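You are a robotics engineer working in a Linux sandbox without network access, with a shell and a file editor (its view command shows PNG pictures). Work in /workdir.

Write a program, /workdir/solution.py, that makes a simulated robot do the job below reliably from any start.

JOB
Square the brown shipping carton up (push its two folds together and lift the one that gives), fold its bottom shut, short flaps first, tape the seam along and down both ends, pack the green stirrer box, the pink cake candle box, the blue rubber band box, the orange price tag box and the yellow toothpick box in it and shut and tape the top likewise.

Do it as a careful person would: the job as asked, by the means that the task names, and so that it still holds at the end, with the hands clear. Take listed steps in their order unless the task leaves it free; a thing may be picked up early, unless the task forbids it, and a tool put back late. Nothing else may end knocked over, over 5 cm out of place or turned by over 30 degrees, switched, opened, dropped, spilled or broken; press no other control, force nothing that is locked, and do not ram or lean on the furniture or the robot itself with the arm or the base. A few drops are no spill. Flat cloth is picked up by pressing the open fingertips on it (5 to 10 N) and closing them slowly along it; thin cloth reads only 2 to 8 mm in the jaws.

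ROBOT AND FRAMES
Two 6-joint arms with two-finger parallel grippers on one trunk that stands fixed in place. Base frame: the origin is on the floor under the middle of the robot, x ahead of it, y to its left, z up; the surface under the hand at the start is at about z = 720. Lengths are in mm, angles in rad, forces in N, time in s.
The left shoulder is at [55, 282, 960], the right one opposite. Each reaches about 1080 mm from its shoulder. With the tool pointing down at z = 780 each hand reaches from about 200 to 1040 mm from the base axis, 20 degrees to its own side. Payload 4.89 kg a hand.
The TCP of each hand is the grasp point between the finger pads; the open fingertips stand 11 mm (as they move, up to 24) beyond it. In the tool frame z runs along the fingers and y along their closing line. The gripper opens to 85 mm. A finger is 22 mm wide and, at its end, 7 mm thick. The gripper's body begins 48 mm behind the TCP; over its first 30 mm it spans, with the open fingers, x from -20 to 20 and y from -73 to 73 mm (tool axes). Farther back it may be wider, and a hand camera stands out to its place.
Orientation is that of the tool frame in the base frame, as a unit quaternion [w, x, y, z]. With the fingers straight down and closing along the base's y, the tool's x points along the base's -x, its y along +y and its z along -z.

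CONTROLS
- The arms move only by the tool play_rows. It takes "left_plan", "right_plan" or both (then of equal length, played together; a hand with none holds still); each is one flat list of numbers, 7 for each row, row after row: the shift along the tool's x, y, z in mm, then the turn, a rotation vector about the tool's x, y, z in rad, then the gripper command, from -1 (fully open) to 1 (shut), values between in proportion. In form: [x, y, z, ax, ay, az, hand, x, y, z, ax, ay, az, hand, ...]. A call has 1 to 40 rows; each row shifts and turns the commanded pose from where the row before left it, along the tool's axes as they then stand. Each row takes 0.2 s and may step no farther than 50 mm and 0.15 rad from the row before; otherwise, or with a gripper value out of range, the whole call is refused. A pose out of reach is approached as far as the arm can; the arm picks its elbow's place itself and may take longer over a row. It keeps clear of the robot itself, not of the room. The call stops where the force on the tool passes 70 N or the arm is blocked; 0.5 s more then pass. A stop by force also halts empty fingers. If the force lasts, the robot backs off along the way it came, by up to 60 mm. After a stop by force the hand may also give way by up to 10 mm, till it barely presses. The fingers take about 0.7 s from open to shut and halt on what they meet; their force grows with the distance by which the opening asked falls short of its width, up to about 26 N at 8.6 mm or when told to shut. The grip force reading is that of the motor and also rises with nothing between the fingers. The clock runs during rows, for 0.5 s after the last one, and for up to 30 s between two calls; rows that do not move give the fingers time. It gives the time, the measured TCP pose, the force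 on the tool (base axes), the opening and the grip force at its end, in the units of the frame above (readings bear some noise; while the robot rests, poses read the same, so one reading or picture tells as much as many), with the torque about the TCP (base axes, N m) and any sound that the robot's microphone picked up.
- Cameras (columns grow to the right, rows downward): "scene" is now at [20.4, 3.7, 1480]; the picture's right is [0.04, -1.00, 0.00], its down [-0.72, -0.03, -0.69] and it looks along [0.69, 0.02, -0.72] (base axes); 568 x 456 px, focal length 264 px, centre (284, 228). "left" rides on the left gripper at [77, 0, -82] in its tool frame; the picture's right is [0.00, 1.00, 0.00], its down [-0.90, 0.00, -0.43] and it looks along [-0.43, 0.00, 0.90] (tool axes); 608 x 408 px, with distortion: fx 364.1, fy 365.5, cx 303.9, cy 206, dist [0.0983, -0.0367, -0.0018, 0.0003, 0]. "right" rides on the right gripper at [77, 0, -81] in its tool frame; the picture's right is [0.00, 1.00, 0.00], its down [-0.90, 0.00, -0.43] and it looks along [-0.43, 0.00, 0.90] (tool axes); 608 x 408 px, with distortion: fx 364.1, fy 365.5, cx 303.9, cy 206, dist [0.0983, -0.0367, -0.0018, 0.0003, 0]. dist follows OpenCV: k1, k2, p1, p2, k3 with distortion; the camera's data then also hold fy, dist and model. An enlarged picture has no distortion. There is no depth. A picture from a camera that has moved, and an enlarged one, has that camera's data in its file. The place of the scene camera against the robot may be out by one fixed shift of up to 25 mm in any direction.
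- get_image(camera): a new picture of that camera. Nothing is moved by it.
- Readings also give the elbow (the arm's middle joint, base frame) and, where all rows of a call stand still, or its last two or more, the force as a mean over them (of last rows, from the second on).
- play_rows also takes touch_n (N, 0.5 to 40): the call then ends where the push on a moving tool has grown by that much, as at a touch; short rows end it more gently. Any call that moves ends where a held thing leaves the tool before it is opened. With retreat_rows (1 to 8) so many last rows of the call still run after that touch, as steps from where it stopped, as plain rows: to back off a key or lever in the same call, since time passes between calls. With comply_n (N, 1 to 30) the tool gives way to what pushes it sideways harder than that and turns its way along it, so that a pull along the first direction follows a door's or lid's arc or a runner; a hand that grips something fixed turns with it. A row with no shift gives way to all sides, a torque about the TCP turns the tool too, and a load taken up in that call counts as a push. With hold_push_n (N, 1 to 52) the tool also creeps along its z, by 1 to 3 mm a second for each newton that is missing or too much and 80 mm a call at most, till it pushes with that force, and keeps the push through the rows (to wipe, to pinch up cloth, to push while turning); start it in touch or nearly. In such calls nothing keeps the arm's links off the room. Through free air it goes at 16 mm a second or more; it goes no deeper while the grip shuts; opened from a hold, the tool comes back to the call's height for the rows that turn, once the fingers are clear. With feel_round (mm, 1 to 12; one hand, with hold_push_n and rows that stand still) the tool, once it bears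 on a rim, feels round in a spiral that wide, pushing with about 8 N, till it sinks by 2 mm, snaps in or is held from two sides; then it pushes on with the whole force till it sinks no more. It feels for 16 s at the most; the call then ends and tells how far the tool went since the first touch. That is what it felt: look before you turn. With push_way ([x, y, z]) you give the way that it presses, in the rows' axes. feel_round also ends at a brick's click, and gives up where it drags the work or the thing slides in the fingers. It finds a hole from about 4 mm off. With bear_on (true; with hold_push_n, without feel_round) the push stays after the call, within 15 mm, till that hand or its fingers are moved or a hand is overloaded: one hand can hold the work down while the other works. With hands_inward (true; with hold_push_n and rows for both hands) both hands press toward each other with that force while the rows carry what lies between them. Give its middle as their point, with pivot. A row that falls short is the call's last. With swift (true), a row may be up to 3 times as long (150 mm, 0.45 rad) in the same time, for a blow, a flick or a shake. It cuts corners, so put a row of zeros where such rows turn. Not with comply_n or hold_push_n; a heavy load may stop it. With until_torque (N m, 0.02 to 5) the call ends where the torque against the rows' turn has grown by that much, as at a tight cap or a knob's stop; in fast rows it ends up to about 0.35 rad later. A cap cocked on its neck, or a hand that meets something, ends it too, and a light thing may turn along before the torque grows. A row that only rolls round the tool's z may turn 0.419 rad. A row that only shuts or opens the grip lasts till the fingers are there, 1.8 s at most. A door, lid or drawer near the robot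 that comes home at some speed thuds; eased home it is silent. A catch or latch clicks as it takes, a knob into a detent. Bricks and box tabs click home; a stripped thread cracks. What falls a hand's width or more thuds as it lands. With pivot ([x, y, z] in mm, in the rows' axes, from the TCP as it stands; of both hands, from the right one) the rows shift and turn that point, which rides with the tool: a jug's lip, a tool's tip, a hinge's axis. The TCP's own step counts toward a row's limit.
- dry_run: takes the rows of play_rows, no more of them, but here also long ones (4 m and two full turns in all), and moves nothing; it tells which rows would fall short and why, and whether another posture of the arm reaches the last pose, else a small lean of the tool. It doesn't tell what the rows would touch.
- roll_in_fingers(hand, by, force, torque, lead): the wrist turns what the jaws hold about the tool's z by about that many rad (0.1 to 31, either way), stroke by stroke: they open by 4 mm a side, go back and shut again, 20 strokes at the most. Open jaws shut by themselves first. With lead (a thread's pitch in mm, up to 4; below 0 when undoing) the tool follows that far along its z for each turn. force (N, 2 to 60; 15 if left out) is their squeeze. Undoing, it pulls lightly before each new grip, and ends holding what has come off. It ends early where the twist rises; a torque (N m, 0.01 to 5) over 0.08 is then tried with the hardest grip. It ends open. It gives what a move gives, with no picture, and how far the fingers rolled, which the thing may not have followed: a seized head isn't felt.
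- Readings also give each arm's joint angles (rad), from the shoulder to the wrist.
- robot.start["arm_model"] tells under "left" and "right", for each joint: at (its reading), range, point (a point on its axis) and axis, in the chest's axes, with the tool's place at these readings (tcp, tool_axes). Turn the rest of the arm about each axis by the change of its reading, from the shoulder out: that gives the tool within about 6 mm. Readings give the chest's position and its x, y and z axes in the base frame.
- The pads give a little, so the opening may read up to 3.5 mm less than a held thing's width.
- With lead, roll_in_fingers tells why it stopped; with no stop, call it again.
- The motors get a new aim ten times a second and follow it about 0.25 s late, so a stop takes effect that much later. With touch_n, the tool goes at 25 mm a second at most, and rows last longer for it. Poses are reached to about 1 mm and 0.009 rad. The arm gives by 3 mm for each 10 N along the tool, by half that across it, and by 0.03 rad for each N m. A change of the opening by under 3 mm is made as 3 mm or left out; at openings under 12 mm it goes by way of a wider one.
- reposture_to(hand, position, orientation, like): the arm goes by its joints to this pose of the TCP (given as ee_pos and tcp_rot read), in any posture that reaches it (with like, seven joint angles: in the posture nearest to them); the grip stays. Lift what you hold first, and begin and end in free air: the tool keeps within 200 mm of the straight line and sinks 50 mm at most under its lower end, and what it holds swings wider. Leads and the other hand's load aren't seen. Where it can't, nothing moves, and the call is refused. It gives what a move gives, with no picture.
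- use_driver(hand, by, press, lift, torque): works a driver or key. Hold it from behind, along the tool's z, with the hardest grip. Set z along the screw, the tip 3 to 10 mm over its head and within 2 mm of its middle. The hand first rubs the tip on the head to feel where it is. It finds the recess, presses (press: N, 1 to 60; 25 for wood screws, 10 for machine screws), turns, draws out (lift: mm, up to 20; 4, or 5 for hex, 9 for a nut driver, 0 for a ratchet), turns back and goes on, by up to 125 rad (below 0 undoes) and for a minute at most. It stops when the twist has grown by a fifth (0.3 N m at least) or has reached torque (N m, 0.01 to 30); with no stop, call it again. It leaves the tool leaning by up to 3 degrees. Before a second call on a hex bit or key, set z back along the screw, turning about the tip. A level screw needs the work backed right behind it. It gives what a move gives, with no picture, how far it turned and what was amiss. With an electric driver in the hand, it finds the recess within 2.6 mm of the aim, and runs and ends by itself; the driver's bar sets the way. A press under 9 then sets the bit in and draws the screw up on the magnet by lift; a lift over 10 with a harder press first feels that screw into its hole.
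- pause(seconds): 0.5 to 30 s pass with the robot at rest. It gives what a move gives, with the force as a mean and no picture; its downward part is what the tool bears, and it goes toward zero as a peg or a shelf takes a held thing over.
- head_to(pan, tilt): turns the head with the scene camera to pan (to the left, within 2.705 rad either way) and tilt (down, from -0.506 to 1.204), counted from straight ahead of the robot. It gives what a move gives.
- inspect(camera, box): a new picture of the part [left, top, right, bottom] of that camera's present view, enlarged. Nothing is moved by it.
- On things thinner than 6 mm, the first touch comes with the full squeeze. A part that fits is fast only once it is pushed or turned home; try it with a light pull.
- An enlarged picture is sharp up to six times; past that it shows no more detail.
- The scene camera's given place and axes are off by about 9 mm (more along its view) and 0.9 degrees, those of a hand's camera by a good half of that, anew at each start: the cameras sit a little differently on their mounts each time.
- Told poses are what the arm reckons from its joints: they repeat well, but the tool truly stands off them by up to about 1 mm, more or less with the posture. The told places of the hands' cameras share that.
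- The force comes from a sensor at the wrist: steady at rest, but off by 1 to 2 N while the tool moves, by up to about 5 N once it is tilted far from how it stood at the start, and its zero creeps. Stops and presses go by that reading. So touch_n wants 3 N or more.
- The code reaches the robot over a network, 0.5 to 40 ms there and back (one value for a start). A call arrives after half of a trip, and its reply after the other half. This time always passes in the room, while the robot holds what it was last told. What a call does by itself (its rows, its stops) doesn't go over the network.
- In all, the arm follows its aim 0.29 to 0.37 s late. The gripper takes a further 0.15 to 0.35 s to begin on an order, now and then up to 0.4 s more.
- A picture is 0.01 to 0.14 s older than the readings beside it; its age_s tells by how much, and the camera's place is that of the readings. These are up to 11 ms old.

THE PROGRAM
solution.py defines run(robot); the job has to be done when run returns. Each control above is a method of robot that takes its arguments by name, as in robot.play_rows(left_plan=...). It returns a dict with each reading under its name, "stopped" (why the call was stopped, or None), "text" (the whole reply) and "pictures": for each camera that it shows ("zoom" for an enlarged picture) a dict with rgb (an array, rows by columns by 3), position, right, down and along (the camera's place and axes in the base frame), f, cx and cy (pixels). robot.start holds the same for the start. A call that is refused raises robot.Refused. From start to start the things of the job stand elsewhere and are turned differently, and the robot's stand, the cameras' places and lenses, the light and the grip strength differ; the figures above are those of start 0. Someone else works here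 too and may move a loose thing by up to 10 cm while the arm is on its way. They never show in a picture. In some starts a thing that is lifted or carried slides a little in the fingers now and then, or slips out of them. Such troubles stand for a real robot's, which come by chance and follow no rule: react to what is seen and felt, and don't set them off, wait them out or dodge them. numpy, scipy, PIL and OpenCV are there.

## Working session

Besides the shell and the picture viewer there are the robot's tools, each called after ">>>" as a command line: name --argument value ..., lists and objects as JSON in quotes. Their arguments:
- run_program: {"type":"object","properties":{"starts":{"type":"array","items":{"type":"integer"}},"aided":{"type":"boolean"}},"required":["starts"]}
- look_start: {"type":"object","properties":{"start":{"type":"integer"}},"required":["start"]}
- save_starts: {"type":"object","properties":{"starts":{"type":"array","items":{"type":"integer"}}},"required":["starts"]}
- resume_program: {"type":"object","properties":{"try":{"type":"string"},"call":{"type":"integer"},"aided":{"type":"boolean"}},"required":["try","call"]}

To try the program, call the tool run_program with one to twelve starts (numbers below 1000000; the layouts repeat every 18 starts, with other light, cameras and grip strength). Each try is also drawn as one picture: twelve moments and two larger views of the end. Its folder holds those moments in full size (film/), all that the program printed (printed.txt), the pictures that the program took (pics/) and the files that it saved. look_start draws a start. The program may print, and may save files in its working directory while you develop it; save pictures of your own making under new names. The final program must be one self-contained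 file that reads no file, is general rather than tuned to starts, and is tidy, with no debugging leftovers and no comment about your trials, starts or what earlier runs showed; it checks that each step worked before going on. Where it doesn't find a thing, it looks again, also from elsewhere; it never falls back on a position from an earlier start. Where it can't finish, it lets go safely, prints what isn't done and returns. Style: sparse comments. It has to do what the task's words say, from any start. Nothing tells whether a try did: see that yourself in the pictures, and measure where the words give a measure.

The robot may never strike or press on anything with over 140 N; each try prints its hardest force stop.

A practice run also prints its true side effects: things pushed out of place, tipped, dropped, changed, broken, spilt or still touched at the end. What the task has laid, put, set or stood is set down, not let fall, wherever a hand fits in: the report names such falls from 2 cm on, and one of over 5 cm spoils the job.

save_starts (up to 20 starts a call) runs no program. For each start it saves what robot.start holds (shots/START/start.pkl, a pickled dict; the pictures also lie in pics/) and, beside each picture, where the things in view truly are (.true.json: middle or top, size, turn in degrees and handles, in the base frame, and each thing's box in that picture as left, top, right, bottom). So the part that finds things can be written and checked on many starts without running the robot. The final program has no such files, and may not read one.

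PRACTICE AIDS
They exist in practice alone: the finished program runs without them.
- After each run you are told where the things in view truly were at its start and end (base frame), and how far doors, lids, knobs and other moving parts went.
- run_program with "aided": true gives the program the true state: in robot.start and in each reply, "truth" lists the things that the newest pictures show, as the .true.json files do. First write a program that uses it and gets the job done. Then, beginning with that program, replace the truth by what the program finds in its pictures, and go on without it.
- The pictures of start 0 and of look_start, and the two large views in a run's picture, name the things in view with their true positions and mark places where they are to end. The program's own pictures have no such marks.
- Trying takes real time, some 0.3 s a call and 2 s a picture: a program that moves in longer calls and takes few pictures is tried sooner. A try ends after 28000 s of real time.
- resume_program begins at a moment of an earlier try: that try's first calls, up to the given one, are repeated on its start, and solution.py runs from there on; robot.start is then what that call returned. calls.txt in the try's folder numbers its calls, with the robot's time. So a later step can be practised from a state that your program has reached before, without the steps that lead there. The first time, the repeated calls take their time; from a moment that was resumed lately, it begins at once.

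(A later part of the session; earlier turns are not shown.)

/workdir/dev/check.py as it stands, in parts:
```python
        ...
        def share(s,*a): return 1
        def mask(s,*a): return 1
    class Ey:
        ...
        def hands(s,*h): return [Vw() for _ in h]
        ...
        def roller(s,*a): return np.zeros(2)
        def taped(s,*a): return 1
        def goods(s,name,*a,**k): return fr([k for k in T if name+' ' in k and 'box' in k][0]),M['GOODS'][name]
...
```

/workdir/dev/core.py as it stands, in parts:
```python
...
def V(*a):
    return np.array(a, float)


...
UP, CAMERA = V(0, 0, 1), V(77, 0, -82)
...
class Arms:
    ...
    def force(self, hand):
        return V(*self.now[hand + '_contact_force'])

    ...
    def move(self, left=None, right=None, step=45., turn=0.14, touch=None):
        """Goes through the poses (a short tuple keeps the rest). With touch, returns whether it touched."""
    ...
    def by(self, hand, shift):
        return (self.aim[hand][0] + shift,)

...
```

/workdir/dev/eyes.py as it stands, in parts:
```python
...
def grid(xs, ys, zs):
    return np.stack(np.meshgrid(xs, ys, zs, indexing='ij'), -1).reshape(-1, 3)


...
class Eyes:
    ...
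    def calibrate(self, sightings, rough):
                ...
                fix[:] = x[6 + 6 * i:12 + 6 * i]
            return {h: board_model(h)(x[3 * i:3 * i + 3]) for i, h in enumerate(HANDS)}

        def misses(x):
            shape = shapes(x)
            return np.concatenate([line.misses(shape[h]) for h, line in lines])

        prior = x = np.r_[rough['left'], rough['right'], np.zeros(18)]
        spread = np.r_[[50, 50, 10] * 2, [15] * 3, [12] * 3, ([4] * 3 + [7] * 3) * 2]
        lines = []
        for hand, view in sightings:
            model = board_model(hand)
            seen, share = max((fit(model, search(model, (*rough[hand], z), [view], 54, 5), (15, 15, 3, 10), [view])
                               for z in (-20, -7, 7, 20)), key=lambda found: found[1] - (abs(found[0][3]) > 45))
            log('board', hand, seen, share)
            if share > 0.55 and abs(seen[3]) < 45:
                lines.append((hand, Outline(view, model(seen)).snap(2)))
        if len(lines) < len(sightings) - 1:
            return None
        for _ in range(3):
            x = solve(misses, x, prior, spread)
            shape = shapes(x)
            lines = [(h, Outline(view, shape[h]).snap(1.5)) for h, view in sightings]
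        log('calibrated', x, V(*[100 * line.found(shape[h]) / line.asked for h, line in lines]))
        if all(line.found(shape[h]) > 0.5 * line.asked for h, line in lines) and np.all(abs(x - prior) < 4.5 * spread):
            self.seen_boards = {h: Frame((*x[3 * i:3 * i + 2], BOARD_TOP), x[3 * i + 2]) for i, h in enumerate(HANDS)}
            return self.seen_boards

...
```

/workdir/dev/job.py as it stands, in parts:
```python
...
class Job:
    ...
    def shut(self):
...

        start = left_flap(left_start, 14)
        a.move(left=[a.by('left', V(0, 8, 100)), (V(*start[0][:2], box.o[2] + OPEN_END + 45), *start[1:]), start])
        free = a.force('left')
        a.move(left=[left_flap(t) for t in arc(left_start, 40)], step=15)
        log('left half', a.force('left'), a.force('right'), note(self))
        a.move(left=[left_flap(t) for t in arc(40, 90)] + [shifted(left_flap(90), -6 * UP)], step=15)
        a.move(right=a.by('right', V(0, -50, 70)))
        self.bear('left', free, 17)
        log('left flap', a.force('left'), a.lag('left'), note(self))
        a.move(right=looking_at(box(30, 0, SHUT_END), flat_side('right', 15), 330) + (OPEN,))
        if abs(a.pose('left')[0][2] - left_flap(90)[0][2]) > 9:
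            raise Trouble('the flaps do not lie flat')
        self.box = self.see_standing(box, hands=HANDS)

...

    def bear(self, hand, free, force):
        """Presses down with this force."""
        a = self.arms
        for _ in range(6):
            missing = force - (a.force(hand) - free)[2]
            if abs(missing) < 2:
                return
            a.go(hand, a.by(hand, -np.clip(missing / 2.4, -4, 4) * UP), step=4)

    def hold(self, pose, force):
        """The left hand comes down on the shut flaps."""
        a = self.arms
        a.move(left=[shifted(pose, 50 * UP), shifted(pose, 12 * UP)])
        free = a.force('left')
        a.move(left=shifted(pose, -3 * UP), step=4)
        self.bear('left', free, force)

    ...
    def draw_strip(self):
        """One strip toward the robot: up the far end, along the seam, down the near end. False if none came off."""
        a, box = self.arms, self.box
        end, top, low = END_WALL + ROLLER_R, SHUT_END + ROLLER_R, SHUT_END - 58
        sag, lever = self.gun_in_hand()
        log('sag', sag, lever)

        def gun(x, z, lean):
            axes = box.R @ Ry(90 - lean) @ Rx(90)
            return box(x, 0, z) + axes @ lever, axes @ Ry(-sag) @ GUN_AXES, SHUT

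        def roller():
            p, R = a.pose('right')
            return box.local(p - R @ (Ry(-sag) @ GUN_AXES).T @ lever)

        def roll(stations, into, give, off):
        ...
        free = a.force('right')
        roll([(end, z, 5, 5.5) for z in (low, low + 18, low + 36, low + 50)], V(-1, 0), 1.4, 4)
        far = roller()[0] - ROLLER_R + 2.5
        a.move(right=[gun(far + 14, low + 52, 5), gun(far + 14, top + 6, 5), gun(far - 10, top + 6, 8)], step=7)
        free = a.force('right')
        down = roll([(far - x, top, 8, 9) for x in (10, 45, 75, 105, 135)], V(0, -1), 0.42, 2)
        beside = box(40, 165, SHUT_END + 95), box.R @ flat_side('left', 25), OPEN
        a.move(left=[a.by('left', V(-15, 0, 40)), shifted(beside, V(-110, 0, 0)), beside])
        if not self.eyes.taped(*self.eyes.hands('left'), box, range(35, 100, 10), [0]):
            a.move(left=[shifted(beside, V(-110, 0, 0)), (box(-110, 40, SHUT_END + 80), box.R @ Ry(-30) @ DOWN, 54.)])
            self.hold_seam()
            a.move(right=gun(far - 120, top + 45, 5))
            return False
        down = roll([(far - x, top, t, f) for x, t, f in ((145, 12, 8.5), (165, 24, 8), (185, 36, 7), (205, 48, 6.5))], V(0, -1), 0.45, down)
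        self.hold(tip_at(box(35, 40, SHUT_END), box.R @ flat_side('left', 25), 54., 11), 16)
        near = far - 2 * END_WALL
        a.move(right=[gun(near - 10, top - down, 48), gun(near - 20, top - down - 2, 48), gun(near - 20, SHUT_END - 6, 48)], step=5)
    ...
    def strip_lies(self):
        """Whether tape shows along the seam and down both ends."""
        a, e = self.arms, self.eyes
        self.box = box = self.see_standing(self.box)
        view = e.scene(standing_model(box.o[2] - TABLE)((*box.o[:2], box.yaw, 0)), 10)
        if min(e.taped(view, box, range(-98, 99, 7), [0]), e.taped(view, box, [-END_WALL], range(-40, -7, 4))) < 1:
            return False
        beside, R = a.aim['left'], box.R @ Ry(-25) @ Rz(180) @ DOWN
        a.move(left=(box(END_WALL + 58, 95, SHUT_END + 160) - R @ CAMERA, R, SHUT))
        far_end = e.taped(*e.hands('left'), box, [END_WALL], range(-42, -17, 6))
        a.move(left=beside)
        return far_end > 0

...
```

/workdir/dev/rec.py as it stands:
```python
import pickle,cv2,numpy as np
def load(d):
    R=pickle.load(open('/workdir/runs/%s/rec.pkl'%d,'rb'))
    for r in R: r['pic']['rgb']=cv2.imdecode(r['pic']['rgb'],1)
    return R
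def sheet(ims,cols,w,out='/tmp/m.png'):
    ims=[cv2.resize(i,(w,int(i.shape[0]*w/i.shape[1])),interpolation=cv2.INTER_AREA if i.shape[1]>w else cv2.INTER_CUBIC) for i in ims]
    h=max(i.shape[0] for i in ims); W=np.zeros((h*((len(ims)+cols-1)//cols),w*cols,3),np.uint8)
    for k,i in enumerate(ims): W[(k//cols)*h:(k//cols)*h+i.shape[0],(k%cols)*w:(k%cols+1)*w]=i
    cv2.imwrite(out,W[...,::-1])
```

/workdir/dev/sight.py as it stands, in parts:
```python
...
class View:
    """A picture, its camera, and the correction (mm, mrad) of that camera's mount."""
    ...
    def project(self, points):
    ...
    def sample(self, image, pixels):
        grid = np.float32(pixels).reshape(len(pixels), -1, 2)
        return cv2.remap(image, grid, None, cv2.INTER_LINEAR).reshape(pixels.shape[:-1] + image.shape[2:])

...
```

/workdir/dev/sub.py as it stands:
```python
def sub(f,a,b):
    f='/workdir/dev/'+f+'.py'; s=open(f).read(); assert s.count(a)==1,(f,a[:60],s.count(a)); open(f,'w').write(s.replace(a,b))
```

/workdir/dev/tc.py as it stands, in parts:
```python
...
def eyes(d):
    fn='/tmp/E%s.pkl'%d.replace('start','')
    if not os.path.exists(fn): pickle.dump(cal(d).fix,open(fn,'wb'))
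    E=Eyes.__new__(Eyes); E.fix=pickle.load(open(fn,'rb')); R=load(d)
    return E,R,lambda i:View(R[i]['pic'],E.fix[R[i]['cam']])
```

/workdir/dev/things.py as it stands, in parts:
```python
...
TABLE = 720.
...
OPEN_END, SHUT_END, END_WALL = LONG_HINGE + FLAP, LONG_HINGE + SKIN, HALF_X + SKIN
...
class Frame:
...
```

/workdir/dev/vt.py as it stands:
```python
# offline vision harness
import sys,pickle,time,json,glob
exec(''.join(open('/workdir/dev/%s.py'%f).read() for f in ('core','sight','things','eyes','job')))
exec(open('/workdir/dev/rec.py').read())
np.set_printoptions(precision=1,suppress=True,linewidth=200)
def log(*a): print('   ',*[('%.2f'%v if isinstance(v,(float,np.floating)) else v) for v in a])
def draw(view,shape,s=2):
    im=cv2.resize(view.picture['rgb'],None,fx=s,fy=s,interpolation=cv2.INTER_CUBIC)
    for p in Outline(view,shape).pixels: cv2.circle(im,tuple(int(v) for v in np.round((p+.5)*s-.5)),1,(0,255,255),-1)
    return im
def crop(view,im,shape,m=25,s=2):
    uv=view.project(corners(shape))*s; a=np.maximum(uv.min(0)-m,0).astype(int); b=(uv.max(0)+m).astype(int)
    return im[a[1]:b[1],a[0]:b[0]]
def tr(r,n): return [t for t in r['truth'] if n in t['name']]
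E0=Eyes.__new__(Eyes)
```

```bash
cd /workdir; grep -E "tape|sag" runs/032_start187/log.txt | cut -c1-150; echo; grep -E "board|calib" runs/032_start302/log.txt | cut -c1-250; echo; grep -E " tape " runs/032_start*/log.txt | grep -v 187 | awk '{printf "%s ", $3} END{print ""}'; echo; sed -n '/ ready /,/packed/p' runs/032_start379/log.txt | cut -c1-170 | head -64
```

```text
181 sag 1.8 [-192.3   31.     0. ]
205 tape 2443444
232 tape 44444444444444444444444444444
232 tape 444444444
237 tape 01222
250 sag 1.8 [-193.6   31.    -0. ]
275 tape 3444444
303 tape 44444444444444444444444444444
303 tape 444444444
308 tape 01222
321 sag 2.5 [-198.4   31.     0. ]
344 tape 2334444
372 tape 44444444444444444444444444444
372 tape 444444444
377 tape 02222
  File "solution.py", line 1216, in tape
    raise Trouble('the tape does not lie along the whole seam')
<run_path>.Trouble: the tape does not lie along the whole seam

15 board left [768.7 223.2  -0.3  20.9] 0.60
15 board right [ 733.2 -321.6   -7.2   19. ] 0.83
15 board left [745.7 219.7  -0.3   5. ] 0.93
15 board right [ 721.1 -326.3   -6.1  -17. ] 0.93
15 board left [746.1 224.3  -0.3   4.8] 0.97
15 board right [ 725.1 -321.4   -6.1  -16.5] 0.85
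15 board left [752.3 227.3  -0.3   5.1] 0.73
15 board right [ 718.8 -312.6   -5.9  -17.2] 0.75
15 calibrated [ 750.3  222.3   -0.   717.5 -320.2   -6.5    6.6   17.     6.    -9.8   -6.3   -6.8   -3.1    3.9    6.6    4.     3.3   -4.3    0.9    3.4  -18.4    6.6    0.2    7.6] [70.1 92.5 93.3 97.1 96.8 85.5 70.5 73.7]
48 board left [771.9 224.5  -0.2  16.7] 0.62
48 board right [ 733.2 -321.7   -7.2   19. ] 0.82
48 board left [745.2 219.6  -0.3   4.9] 0.93
48 board right [ 721.2 -326.    -6.2  -16.9] 0.98
48 board left [745.9 224.4  -0.3   4.3] 0.99
48 board right [ 724.8 -321.2   -6.1  -16.5] 0.91
48 board left [752.9 227.3  -0.3   5. ] 0.85
48 board right [ 718.9 -312.5   -6.   -17.2] 0.79
48 calibrated [ 750.5  222.1   -0.   717.6 -319.9   -6.4    6.8   17.8    7.    -8.9   -6.5   -6.9   -3.3    3.2    6.5    1.7    3.1   -3.5    0.4    3.8  -18.4    8.3    1.8    7.1] [70.1 87.9 91.9 98.9 98.6 91.3 86.4 77.6]
78 board left [768.  222.8  -0.3  21.9] 0.60
78 board right [ 733.2 -321.7   -7.2   19. ] 0.82
78 board left [747.  220.3  -0.2   3.2] 0.86
78 board right [ 721.5 -326.6   -6.2  -17.4] 0.89
78 board left [746.6 223.9  -0.3   4.5] 0.96
78 board right [ 725.2 -321.3   -6.1  -16.4] 0.83
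78 board left [752.2 226.8  -0.3   5.2] 0.67
78 board right [ 718.8 -312.6   -5.9  -17.5] 0.76
78 calibrated [ 750.1  222.    -0.   717.6 -320.4   -6.4    7.5   16.9    6.    -9.9   -7.    -7.    -2.8    4.6    6.2    5.9    2.2   -5.     0.5    2.9  -18.7    5.     1.     6.1] [69.8 94.8 82.6 89.1 96.3 84.1 68.6 74.3]
    raise Trouble('the goods boards and the table edge were not found')
<run_path>.Trouble: the goods boards and the table edge were not found

1244444 44444444444444444444444444444 444444444 44444 2222444 44444444444444444444444444444 444444444 44444 2224444 44444444444444444444444444444 444444444 44444 1223444 44444444444444444444444444444 444444444 43344 1233444 44444444444444444444444444444 444444444 44444 2223444 44444444444444444444444444444 444444444 44444 1344444 44444444444444444444444444444 444444444 44444 1233444 44444444444444444444444444444 444444444 44444 2344444 44444444444444444444444444444 444444444 44444 2344444 44444444444444444444444444444 444444444 44444 0233444 44444444444444444444444444444 444444444 44444 1124444 44444444444444444444444444444 444444444 44444 1113333 44444444444444444444444444444 444444444 24444 3444444 44444444444444444444444444444 444444444 44444 2344444 44444444444444444444444444444 444444444 44444 2333444 44444444444444444444444444444 444444444 44444 2223444 44444444444444444444444444444 444444444 33444 2223444 44444444444444444444444444444 444444444 44444 1334444 44444444444444444444444444444 444444444 44444 1232444 44444444444444444444444444444 444444444 24444 

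115 ready | w [ 738 -104  841] y0; bw 90
118 half [-0.3 -1.1  5.3] [5.4 0.4 1.4] | w [ 734 -104  842] y-1; rbf 48; lbf 41; bw 93
119 far [-0.2 -0.2  4.4] [-0.4 -0.1  5.5] | w [ 734 -104  841] y-1; rbf 48; lbf 91; bw 93
124 again [ 0.  -0.4  0.7] [-0.5  0.   4.6] | w [ 734 -104  841] y-1; lbf 92; rbf 24; bw 93
128 near [ 0.5 -0.1  3.7] [1.4 0.6 3.8] | w [ 736 -102  841] y-2; lbf 92; rbf 89; bw 93
129 short [0.2 0.3 5.1] [ 0.2 -0.4  1.3] | w [ 736 -102  841] y-2; rbf 92; lbf 92; bw 93
132 edge [-0.8  0.2  5. ] [1.3 1.2 5.8] | w [ 736 -102  841] y-2; rbf 93; lbf 92; bw 93
134 right flap [1.5 0.9 4.6] [ 2.3 -1.7  5.3] | w [ 736 -100  841] y-2; bbf 20; rbf 93; lbf 92; bw 93
136 right flap [0.6 1.2 4.5] [ 2.9 -0.2  3.8] | w [ 736 -100  841] y-2; bbf 51; rbf 93; lbf 92; bw 93
138 right flap [ 0.9 -2.   4.7] [0.3 4.3 5. ] | w [ 736 -102  841] y-2; bbf 90; lbf 92; rbf 93; bw 93
139 right flap [ 1.4 -2.1  4.5] [-1.9  3.6 11.3] | w [ 736 -102  841] y-2; bbf 90; lbf 92; rbf 93; bw 93
145 left half [1.3 3.6 7.2] [-0.8 -1.3 10.5] | w [ 736 -105  841] y-2; bbf 90; lbf 90; rbf 90; fbf 33; bw 93
149 left flap [ 1.5  0.  16.5] [ 0.4 -1.2  8.1] | w [ 736 -104  841] y-2; rbf 90; bbf 90; fbf 90; lbf 90; bw 93
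152 carton [ 738.2 -100.5   -2.4   -3.1] 0.35
158 gun at [ 844.  -517.1  749. ] 1.5
166 gun 22.1 [0.6 1.1 3.4]
173 gun at [ 828.6 -533.4  749. ] -10.0
181 gun 22.1 [-0.4  0.8  0.3]
188 roller 7.2 -4.5 0.96
188 sag 1.9 [-198.8   31.     0. ]
192   roll 120 -5 off 4.0 push 4.7 gap 22.1 [121.5   0.1  -4.4] [0.7 0.4 7.6]
193   roll 120 13 off 5.1 push 5.7 gap 22.1 [121.   -0.9  13.1] [-0.9  0.1  7.6]
194   roll 120 31 off 4.8 push 4.4 gap 22.1 [120.7  -0.6  32.2] [-0.8  0.2  7.3]
196   roll 120 45 off 6.3 push 5.4 gap 22.1 [119.6  -0.1  46.7] [-0.2  0.2  7.5]
200   roll 100 65 off 2.0 push 4.9 gap 22.1 [99.2 -0.9 64.8] [ 2.5 -1.3  3.1]
201   roll 100 65 off 3.7 push 6.0 gap 22.1 [99.1 -0.8 63. ] [ 1.6 -0.7  1.1]
202   roll 100 65 off 4.9 push 9.1 gap 22.1 [98.9 -0.9 63. ] [ 1.8 -0.5  0.6]
203   roll 65 65 off 4.9 push 7.3 gap 22.1 [65.7 -1.5 63. ] [ 2.  -0.5  0.7]
205   roll 35 65 off 5.6 push 10.3 gap 22.1 [35.1 -1.  63. ] [ 2.1 -0.6  0.9]
207   roll 5 65 off 5.1 push 9.0 gap 22.1 [ 5.8 -1.3 63. ] [ 2.1 -0.6  0.8]
208   roll -25 65 off 5.1 push 9.6 gap 22.1 [-24.2  -1.7  63.3] [ 2.  -0.3  1.1]
213 tape 1113333
215   roll -35 65 off 4.8 push 6.9 gap 22.1 [-35.6  -1.4  63.1] [-0.4  0.1  0.7]
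215   roll -35 65 off 5.5 push 9.2 gap 22.1 [-35.7  -1.4  63. ] [ 0.  -0.5  0.5]
218   roll -55 65 off 5.2 push 8.7 gap 22.1 [-52.1  -1.1  63.7] [ 0.  -0.3  0.7]
220   roll -75 65 off 4.9 push 8.0 gap 22.1 [-72.2  -1.7  64.5] [-0.5 -0.3  0.5]
223   roll -95 65 off 4.5 push 6.5 gap 22.1 [-93.4  -1.9  65.6] [-0.3 -0.1  0.4]
230   roll -119 46 off 4.0 push 1.5 gap 22.1 [-117.6   -0.2   45.7] [-1.1 -0.5 17.4]
231   roll -119 46 off 8.4 push 4.6 gap 22.1 [-116.    -0.7   43.7] [-1.  -0.4 17.3]
232   roll -119 31 off 9.3 push 5.6 gap 22.1 [-116.6   -1.1   28.2] [ 0.  -0.7 16.9]
233   roll -119 13 off 9.2 push 5.5 gap 22.1 [-115.8   -1.8   10.4] [-0.2 -0.7 16.6]
234   roll -119 -5 off 9.3 push 4.1 gap 22.1 [-115.9   -1.8   -7.2] [-0.3 -1.  16.9]
243 carton [734.1 -99.9  -2.7   0.1] 0.73
243 tape 44444444444444444444444444444
243 tape 444444444
248 tape 24444
258 gun down [-0.3 -1.7  0.6]
266 carton [733.8 -99.9  -2.7  -0.2] 0.74
272 squeeze [2.4 7.6 2.3] [-0.7 -3.9 -2.7]
276 turned [-1.5  7.6  1.3] [ 1.4 -4.8 -3.2]
280 tumbled | w [ 739 -102  828] y-90; bw 93; bbf 86; fbf 87; lbf 90
280 carton [ 736.1 -100.3   -0.8   -2.7] 0.65
285 squeeze [0.5 8.9 2.3] [ 1.6 -4.6  1.1]
288 turned [-3.   7.8  3.7] [ 3.1 -5.8 -2.9]
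292 tumbled | w [738 -98 777] y-1; bw 93; bbf 86; fbf 87
295 carton [739.2 -90.7  -1.9   4.7  -1.4   1. ] 0.58
303 spread [-0.2 -1.2  4.9] [1.4 1.  6.1] | w [ 738 -100  777] y-1; btf -95; ftf -106; bw 93; bbf 86; fbf 86
307 carton [740.1 -90.3  -2.3   4.7 -58.7 -48.4] 0.53
307 green (118, 45, 30) [723.7 191.4  85.  747.   -0.5  -0. ] 0.91
311 green near [723.3 189.1  83.8 747.   -0.   -0. ] 1.00
317 green gap 43.9 [723.3 189.1 747. ] 83.8
320 carton [740.1 -90.   -2.3   4.7 -58.5 -48.7] 0.54
324 held [ 0.  -0.  19.8  0. ] [-2.1  2.4 -3.5 -0.9] 0.34 0.73
330 green down 4.8 [-2.1  0.  16.3 -0.9] 7 [ 0.6 -0.1  1.2]
```

```bash
cd /workdir; cat > /tmp/a.py <<'E'
exec(open('/workdir/dev/vt.py').read())
ims=[]
for s in (187,379,443):
    R=load('032_start%d'%s)
    L=open('runs/032_start%d/log.txt'%s).read().split('\n')
    r=[r for r in R if r['tag'].startswith('strip_lies') and r['cam']=='left'][0 if s!=443 else 1]
    l=[l for l in L[:r['line']] if ' carton [' in l][-1]; x=[float(v) for v in l.split('[')[1].split(']')[0].split()]
    box=Frame((x[0],x[1],TABLE+(OPEN_END if s!=443 else SHUT_END)),x[2])
    T={t['name']:t for t in r['truth']}; print(l,[ (k[15:],T[k]['centre']) for k in T if 'wall' in k or k.endswith('carton')],r['fix'])
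    v=View(r['pic'],r['fix']); im=cv2.convertScaleAbs(v.picture['rgb'],alpha=1.8); m=np.dstack([v.mask('tape')*255]*3)
    P=v.project(box.o+grid([END_WALL],[-14,-9,9,14],SHUT_END+np.arange(-42,-17,6))@box.R.T)
    print(v.sample(v.hsv,P[None])[0].round(2)[::3].tolist())
    for p in P:
        for i in (im,m): cv2.circle(i,tuple(int(c) for c in p),1,(0,200,255),-1)
    ims+=[im[220:,300:],m[220:,300:]]
sheet(ims,2,500)
E
python3 /tmp/a.py
```

```text
232 carton [718.8 -51.4   0.2  -1.4] 0.68 [('carton', [715.0, 23.0, 841.0]), ('carton left wall', [820.0, -47.0, 841.0]), ('carton back wall', [711.0, -121.0, 841.0])] [  1.3   0.4  -1.4   7.2 -11.   22.2]
[[35.349998474121094, 0.5099999904632568, 0.3199999928474426], [32.54999923706055, 0.4699999988079071, 0.3400000035762787], [32.84000015258789, 0.5, 0.33000001311302185], [35.66999816894531, 0.47999998927116394, 0.33000001311302185], [31.059999465942383, 0.7099999785423279, 0.36000001430511475], [32.060001373291016, 0.49000000953674316, 0.3400000035762787], [27.229999542236328, 0.699999988079071, 0.3700000047683716]]
243 carton [734.1 -99.9  -2.7   0.1] 0.73 [('carton', [741.0, -30.0, 841.0]), ('carton left wall', [843.0, -105.0, 841.0]), ('carton back wall', [731.0, -173.0, 841.0])] [  5.9  -1.    3.9   6.5 -10.6  17.9]
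[[30.700000762939453, 0.5799999833106995, 0.2800000011920929], [29.200000762939453, 0.7099999785423279, 0.3100000023841858], [28.889999389648438, 0.6899999976158142, 0.3100000023841858], [28.489999771118164, 0.6899999976158142, 0.3100000023841858], [28.93000030517578, 0.6800000071525574, 0.3100000023841858], [30.100000381469727, 0.6600000262260437, 0.28999999165534973], [29.6200008392334, 0.6700000166893005, 0.30000001192092896]]
588 carton [704.2 -58.6  -2.4   3.8] 0.82 [('carton', [705.0, 15.0, 772.0]), ('carton right wall', [812.0, -61.0, 772.0]), ('carton back wall', [705.0, -129.0, 772.0])] [-1.8 -3.3 -5.   6.1 -2.3  5.5]
[[30.65999984741211, 0.6800000071525574, 0.25999999046325684], [30.940000534057617, 0.7099999785423279, 0.27000001072883606], [32.189998626708984, 0.7300000190734863, 0.27000001072883606], [30.770000457763672, 0.7300000190734863, 0.27000001072883606], [31.030000686645508, 0.6899999976158142, 0.27000001072883606], [34.20000076293945, 0.5299999713897705, 0.25999999046325684], [30.989999771118164, 0.7200000286102295, 0.27000001072883606]]
```

View /tmp/m.png

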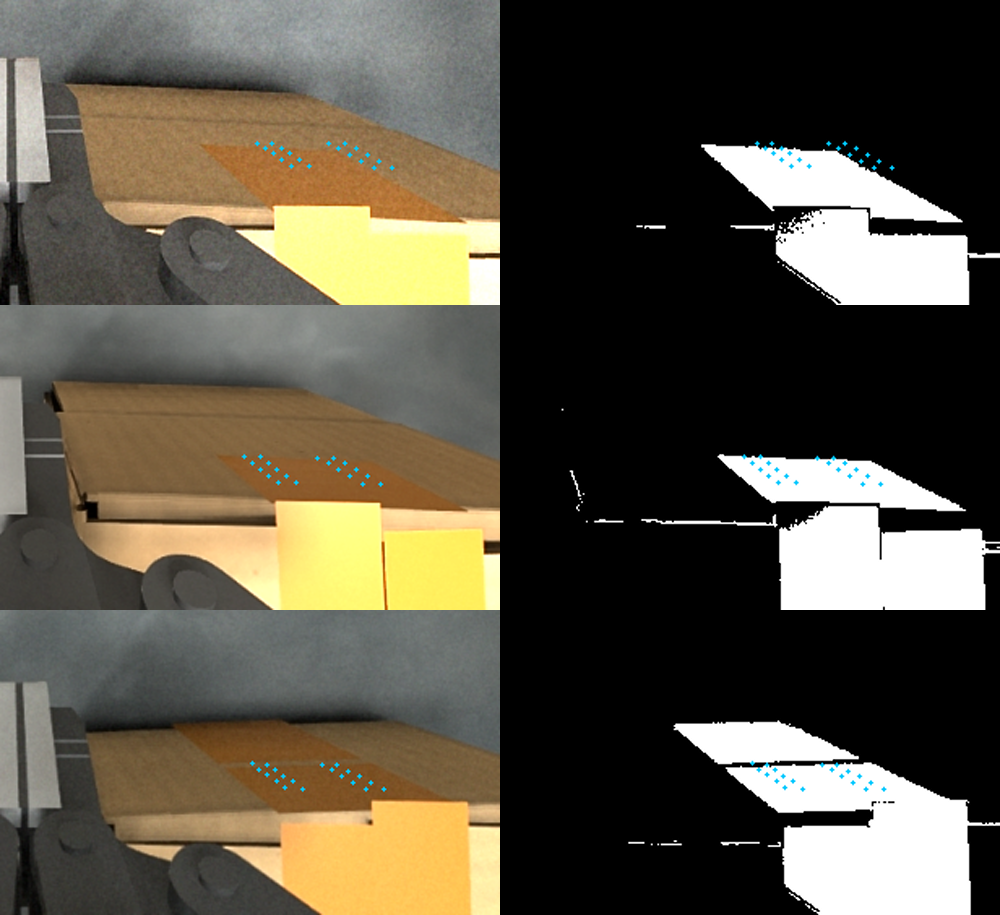

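```bash
cd /workdir; cat > /tmp/e.py <<'E'
exec(open('/workdir/dev/sub.py').read())
s=open('/workdir/dev/eyes.py').read()
sub('eyes',s[s.index("    def taped("):],'''    def taped(self, view, box, xs, zs, ys=(-14, -9, 9, 14)):
        """How much tape lies across the seam at each of these places (z from the top)."""
        mask = view.mask('tape')
        shares = V(*[view.share(mask, box.o + grid([x], ys, [SHUT_END + z]) @ box.R.T) for x in xs for z in zs])
        log('tape', ''.join(str(int(s * 9)) for s in shares))
        return shares

    def any_tape(self, box, xs, zs):
        """As the left hand's camera shows it, with room for its error."""
        return self.taped(*self.hands('left'), box, xs, zs, range(-36, 37, 4)).mean() > 0.2
''')
sub('job',"if not self.eyes.taped(*self.eyes.hands('left'), box, range(35, 100, 10), [0]):","if not self.eyes.any_tape(box, range(45, 100, 10), [0]):")
sub('job',"if min(e.taped(view, box, range(-98, 99, 7), [0]), e.taped(view, box, [-END_WALL], range(-40, -7, 4))) < 1:","if min(*e.taped(view, box, range(-98, 99, 7), [0]), *e.taped(view, box, [-END_WALL], range(-38, -7, 5))) < 0.6:")
sub('job',"far_end = e.taped(*e.hands('left'), box, [END_WALL], range(-42, -17, 6))","far_end = e.any_tape(box, [END_WALL], range(-38, -13, 6))")
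sub('job',"return far_end > 0","return far_end")
sub('eyes',"spread = np.r_[[50, 50, 10] * 2, [15] * 3, [12] * 3, ([4] * 3 + [7] * 3) * 2]","spread = np.r_[[50, 50, 10] * 2, 15, 15, 20, [12] * 3, ([4, 4, 7] + [7] * 3) * 2]")
sub('eyes',"< 4.5 * spread)","< 6 * spread)")
s=open('/workdir/dev/job.py').read()
sub('job',s[s.index("    def bear(self"):s.index("    def hold(self")],'''    def bear(self, free, force):
        """The left hand presses down with this force."""
        a = self.arms
        for _ in range(6):
            missing = force - (a.force('left') - free)[2]
            if abs(missing) < 2:
                break
            a.move(left=a.by('left', -np.clip(missing / 2.4, -4, 4) * UP), step=4)
        self.holding = a.aim['left']

''')
sub('job',"self.bear('left', free, force)","self.bear(free, force)")
sub('job',"self.bear('left', free, 17)","self.bear(free, 17)")
sub('job',"""        log('sag', sag, lever)
""","""        log('sag', sag, lever)
        a.move(left=self.holding, step=4)  # any stop in between has eased this hand too
""")
s=open('/workdir/dev/check.py').read()
s=s.replace("def taped(s,*a): return 1","def taped(s,*a): return [1]\n        def any_tape(s,*a): return 1")
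open('/workdir/dev/check.py','w').write(s)
E
python3 /tmp/e.py; grep -h -E "touch|nudge" runs/032*/log.txt | cut -c1-150; grep -E "blue (near|gap|down|packed)" runs/032_start321/log.txt | cut -c1-150;  grep -h -E " (gap|down) " runs/032*/log.txt | grep -v roll| grep -v gun | awk '{printf "%s:%s:%s ", substr($2,1,2),substr($3,1,1),$4} END{print ""}'; grep -E " over 134| back " runs/032*/log.txt | cut -c10-140; grep -c "gun at" runs/032*/log.txt | tr '\n' ' '
```

```text
352 pink touch [ 0.1  0.1 13.2] [0.2 0.2 0.9] [-8.  4.  1.] [1. 0. 0.]
332 pink touch [-0.3  0.2 13.1] [0.9 0.3 2.1] [-7.  3. -1.] [ 1. -0.  0.]
390 blue near [ 746.8 -401.    84.5  749.4    0.4    0. ] 1.00
396 blue gap 51.1 [ 746.8 -401.   749.4] 84.5
409 blue down 2.3 [-0.3 -0.  17.5  0.2] 7 [-0.6  0.2  2.3]
415 blue near [ 735.2 -117.9   88.8  774.9    0.1   -0. ] 0.98
418 blue packed [47.3 -0.7  2.1] {1: 791.0, -1: 753.0} | w [ 686 -117  772] y-1; blue r [733, -119, 774] y-91 t0; btf -48; ftf -48; bw 93; bbf 90
gr:g:44.4 gr:d:0.00 pi:g:0.00 pi:g:49.1 pi:d:3.2 bl:g:51.2 bl:d:1.9 or:g:40.0 or:d:0.00 ye:g:41.2 ye:d:0.00 gr:g:43.9 gr:d:0.00 pi:g:48.8 pi:d:0.00 bl:g:50.8 bl:d:0.00 or:g:39.3 or:d:0.00 ye:g:41.2 ye:d:0.00 gr:g:44.5 gr:d:0.00 pi:g:49.2 pi:d:0.00 bl:g:51.1 bl:d:2.3 or:g:39.5 or:d:0.00 ye:g:41.2 ye:d:0.00 gr:g:44.0 gr:d:0.00 pi:g:48.8 pi:d:0.00 bl:g:51.1 bl:d:0.00 or:g:39.2 or:d:0.00 ye:g:41.2 ye:d:0.00 gr:g:44.5 gr:d:0.00 pi:g:49.3 pi:d:1.2 bl:g:51.2 bl:d:0.00 or:g:39.2 or:d:0.00 ye:g:41.2 ye:d:0.00 gr:g:44.4 gr:d:0.00 pi:g:49.2 pi:d:0.00 bl:g:51.2 bl:d:0.00 or:g:39.2 or:d:0.00 ye:g:41.2 ye:d:0.00 gr:g:43.9 gr:d:4.8 pi:g:49.2 pi:d:1.6 bl:g:51.3 bl:d:2.1 or:g:39.6 or:d:2.5 ye:g:41.2 ye:d:5.8 gr:g:44.0 gr:d:1.9 pi:g:48.8 pi:d:4.2 bl:g:50.8 bl:d:0.00 or:g:42.5 or:g:42.0 or:d:0.00 ye:g:41.1 ye:d:0.00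 gr:g:44.1 gr:d:0.00 pi:g:49.1 pi:d:0.00 bl:g:51.2 bl:d:0.00 or:g:39.3 or:g:39.3 or:d:0.00 ye:g:41.2 ye:d:0.00 gr:g:44.0 gr:d:0.00 pi:g:48.9 pi:d:0.00 bl:g:50.8 bl:d:0.00 or:g:39.2 or:d:0.00 ye:g:40.8 ye:d:0.00 
start130/log.txt:82 over 134.0 2.0 [-0.8 -1.2  2.6] | w [ 716 -214  799] y-90; bw 46
start130/log.txt:93 back [ 1.4 -0.1  3.3] | w [ 716 -135  828] y-90; bw 93
start149/log.txt:100 over 134.0 0.27 [ 0.9 -0.4  1.6] | w [ 637 -120  798] y-89; bw 45
start149/log.txt:112 back [-0.5 -1.6  6.1] | w [636 -41 828] y-87; bw 93
start187/log.txt:83 over 134.0 -0.12 [ 1.8 -1.5  2.1] | w [ 662 -122  798] y-88; bw 45
start187/log.txt:94 back [-1.4  0.2  5.5] | w [660 -42 828] y-89; bw 93
start321/log.txt:87 over 134.0 1.9 [ 0.2 -0.7  2.3] | w [ 632 -220  798] y89; bw 46
start321/log.txt:98 back [ 0.7 -0.3  4.9] | w [ 633 -141  828] y89; bw 93
start340/log.txt:89 over 134.0 2.0 [ 0.  -0.7  1.9] | w [ 650 -198  799] y-90; bw 46
start340/log.txt:101 back [ 0.  -0.8  2.1] | w [ 650 -118  828] y-89; bw 93
start359/log.txt:78 over 134.0 2.1 [-0.2  0.4  2.7] | w [ 689 -142  799] y-90; bw 46
start359/log.txt:90 back [-1.5  0.1  3.2] | w [690 -63 828] y-90; bw 93
start360/log.txt:83 over 134.0 -0.83 [-0.4 -1.2  3.4] | w [ 640 -124  798] y88; bw 45
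start360/log.txt:95 back [ 0.6 -0.6  7.5] | w [642 -44 828] y-88; bw 92
start379/log.txt:76 over 134.0 -2.5 [-1.2 -2.3  5.3] | w [ 734 -174  798] y89; bw 45
start379/log.txt:88 back [0.1 2.5 7.8] | w [736 -93 828] y89; bw 91
start399/log.txt:85 over 134.0 2.1 [-0.5 -1.3  1.8] | w [ 588 -125  798] y-90; bw 46
start399/log.txt:97 back [ 1.3 -0.3  4.2] | w [588 -46 828] y-89; bw 93
start423/log.txt:76 over 134.0 0.15 [-0.6  0.   0.8] | w [ 714 -129  798] y89; bw 45
start423/log.txt:88 back [ 1.8 -1.   6.7] | w [714 -49 829] y-82; bw 92
start443/log.txt:76 over 134.0 1.8 [-0.5 -0.3  1.3] | w [ 702 -120  798] y88; bw 46
start443/log.txt:88 back [ 1.  -1.1  3.9] | w [704 -41 828] y-88; bw 93
runs/032_start130/log.txt:2 runs/032_start149/log.txt:2 runs/032_start187/log.txt:1 runs/032_start302/log.txt:0 runs/032_start321/log.txt:2 runs/032_start340/log.txt:2 runs/032_start359/log.txt:2 runs/032_start360/log.txt:2 runs/032_start379/log.txt:3 runs/032_start399/log.txt:2 runs/032_start423/log.txt:2 runs/032_start443/log.txt:2 
```

```bash
cd /workdir; ls; ls dev; wc -l dev/core.py dev/sight.py dev/things.py dev/eyes.py dev/job.py; ls runs | tail -15
```

```text
dev
pics
runs
shots
solution.py
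start0
base.py
build.py
cam.py
check.py
core.py
devlog.py
draw.py
e.py
e_flaps.py
e_flip.py
e_sq.py
eyes.py
fake.py
job.py
kin.py
l.sh
last.sh
main.py
mont.py
off.py
old
rec.py
sight.py
sub.py
tc.py
tcal.py
things.py
truth.py
vt.py
x1.py
x2.py
  171 dev/core.py
  193 dev/sight.py
   80 dev/things.py
  248 dev/eyes.py
  718 dev/job.py
 1410 total
029_start321
030_start130
031_start264
032_start130
032_start149
032_start187
032_start302
032_start321
032_start340
032_start359
032_start360
032_start379
032_start399
032_start423
032_start443
```

```bash
cd /workdir; cat dev/core.py dev/build.py
```

```text
import re
from itertools import product

import cv2
import numpy as np
from scipy.optimize import least_squares
from scipy.spatial import ConvexHull
from scipy.spatial.transform import Rotation

HANDS = ('left', 'right')
SIDE = {'left': 1, 'right': -1}
DOWN = np.diag([-1., 1., -1.])
OPEN, SHUT = 85., 0.


class Trouble(Exception):
    pass


def V(*a):
    return np.array(a, float)


def Rx(deg):
    return Rotation.from_euler('x', deg, degrees=True).as_matrix()


def Ry(deg):
    return Rotation.from_euler('y', deg, degrees=True).as_matrix()


def Rz(deg):
    return Rotation.from_euler('z', deg, degrees=True).as_matrix()


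def sin(deg):
    return np.sin(np.radians(deg))


def cos(deg):
    return np.cos(np.radians(deg))


def wrap(deg, period=180):
    return (deg + period / 2) % period - period / 2


UP, CAMERA = V(0, 0, 1), V(77, 0, -82)


def reach(gap):
    """How far the fingertips stand beyond the TCP at this opening."""
    return 23.7 - 57.15 * (0.9936 - np.sqrt(1 - (gap / 114.3 - 0.113) ** 2))


def tip_at(point, R, gap, x=0., y=0.):
    """The pose that puts the point (x, y) of the fingertips' plane on the given point."""
    return point - R @ V(x, y, reach(gap)), R, gap


def flat_side(hand, lean=0.):
    """Fingers down, closing along x, camera outward, leaning outward."""
    return Rx(-SIDE[hand] * lean) @ Rz(-90 * SIDE[hand]) @ DOWN


def looking_at(point, R, distance):
    """The pose with these axes whose camera looks at the point."""
    return point - R @ (CAMERA + distance * V(-0.43, 0, 0.9)), R


def shifted(pose, by):
    return (pose[0] + by,) + tuple(pose[1:])


class Arms:
    """Straight-line moves of both hands. A pose is (position, axes, opening)."""

    def __init__(self, robot):
        self.robot = robot
        self.now = robot.start if 'left_ee_pos' in robot.start else robot.pause(seconds=0.5)
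        self.aim = {h: self.pose(h) + (min(self.gap(h), OPEN),) for h in HANDS}

    def pose(self, hand):
        w, x, y, z = self.now[hand + '_tcp_rot']
        return V(*self.now[hand + '_ee_pos']), Rotation.from_quat([x, y, z, w]).as_matrix()

    def force(self, hand):
        return V(*self.now[hand + '_contact_force'])

    def moment(self, hand):
        return V(*self.now[hand + '_moment'])

    def gap(self, hand):
        return self.now[hand + '_finger_gap']

    def lag(self, hand):
        return self.pose(hand)[0] - self.aim[hand][0]

    def rest(self, seconds=0.5):
        self.now = self.robot.pause(seconds=seconds)

    def play(self, paths, **options):
        """Plays one pose a row; returns why it stopped, or None."""
        count, first = len(next(iter(paths.values()))), 0
        while first < count:
            plans, last = {}, min(count, first + 40)
            for hand, path in paths.items():
                (p, R, _), rows = self.aim[hand], []
                for p1, R1, gap in path[first:last]:
                    rows += [*R.T @ (p1 - p), *Rotation.from_matrix(R.T @ R1).as_rotvec(), 1 - 2 * gap / OPEN]
                    p, R = p1, R1
                plans[hand + '_plan'] = [round(float(v), 5) for v in rows]
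                self.aim[hand] = path[last - 1]
            self.now = self.robot.play_rows(**plans, **options)
            why = self.now['stopped']
            if why:
                row = re.search(r'row (\d+)', why)
                self.row = first + (int(row.group(1)) if row else 1) - 1
                for hand in HANDS:
                    gap = paths[hand][min(self.row, count - 1)][2] if hand in paths else self.aim[hand][2]
                    self.aim[hand] = self.pose(hand) + (gap,)
                return why
            first = last

    def rows(self, ways, step, turn):
        at = {h: self.aim[h] for h in ways}
        paths = {h: [] for h in ways}
        for i in range(max(map(len, ways.values()))):
            goal = {h: (tuple(w[min(i, len(w) - 1)]) + at[h][len(w[min(i, len(w) - 1)]):]) for h, w in ways.items()}
            spin = {h: Rotation.from_matrix(at[h][1].T @ goal[h][1]).as_rotvec() for h in ways}
            n = max(max(np.linalg.norm(goal[h][0] - at[h][0]) / step, np.linalg.norm(spin[h]) / turn) for h in ways)
            n = max(1, int(np.ceil(n)))
            for h in ways:
                paths[h] += [(at[h][0] + (goal[h][0] - at[h][0]) * k / n,
                              at[h][1] @ Rotation.from_rotvec(spin[h] * k / n).as_matrix(), goal[h][2])
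                             for k in range(1, n + 1)]
            at = goal
        return paths

    def move(self, left=None, right=None, step=45., turn=0.14, touch=None):
        """Goes through the poses (a short tuple keeps the rest). With touch, returns whether it touched."""
        ways = {h: w if isinstance(w, list) else [w] for h, w in zip(HANDS, (left, right)) if w is not None}
        paths = self.rows(ways, step, turn)
        for _ in range(6):
            why = self.play(paths, **({'touch_n': touch} if touch else {}))
            if not why:
                break
            if 'left the tool' in why:
                paths = self.rows({h: path[self.row:] or path[-1:] for h, path in paths.items()}, 48, 0.145)
            elif touch and 'as much as was asked' in why:
                return True
            else:
                raise Trouble(why)
        for hand in ways:
            if np.linalg.norm(self.lag(hand)) > 25:
                self.aim[hand] = self.pose(hand) + self.aim[hand][2:]
                raise Trouble('the %s hand fell short of its aim' % hand)
        return False

    def go(self, hand, way, **options):
        return self.move(**{hand: way}, **options)

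    def by(self, hand, shift):
        return (self.aim[hand][0] + shift,)

    def grip(self, hand, gap):
        self.play({hand: [self.aim[hand][:2] + (gap,)]})

    def settle(self, **poses):
        """Takes up the arms' give, so that loaded hands truly stand at these poses."""
        self.move(**{h: shifted(p, -np.clip(self.lag(h), -8, 8)) for h, p in poses.items()}, step=4)
# build.py dev [extra.py] | final
import sys,re
src=''.join(open('/workdir/dev/%s.py'%f).read() for f in ('core','sight','things','eyes','job'))
if sys.argv[1]=='dev': src+=''.join(open(f).read() for f in ['/workdir/dev/devlog.py']+sys.argv[2:])
else: src=re.sub(r'^ *log\(.*\n','',src,flags=re.M)
compile(src,'solution.py','exec'); open('/workdir/solution.py','w').write(src); print(len(src.splitlines()),'lines')
```

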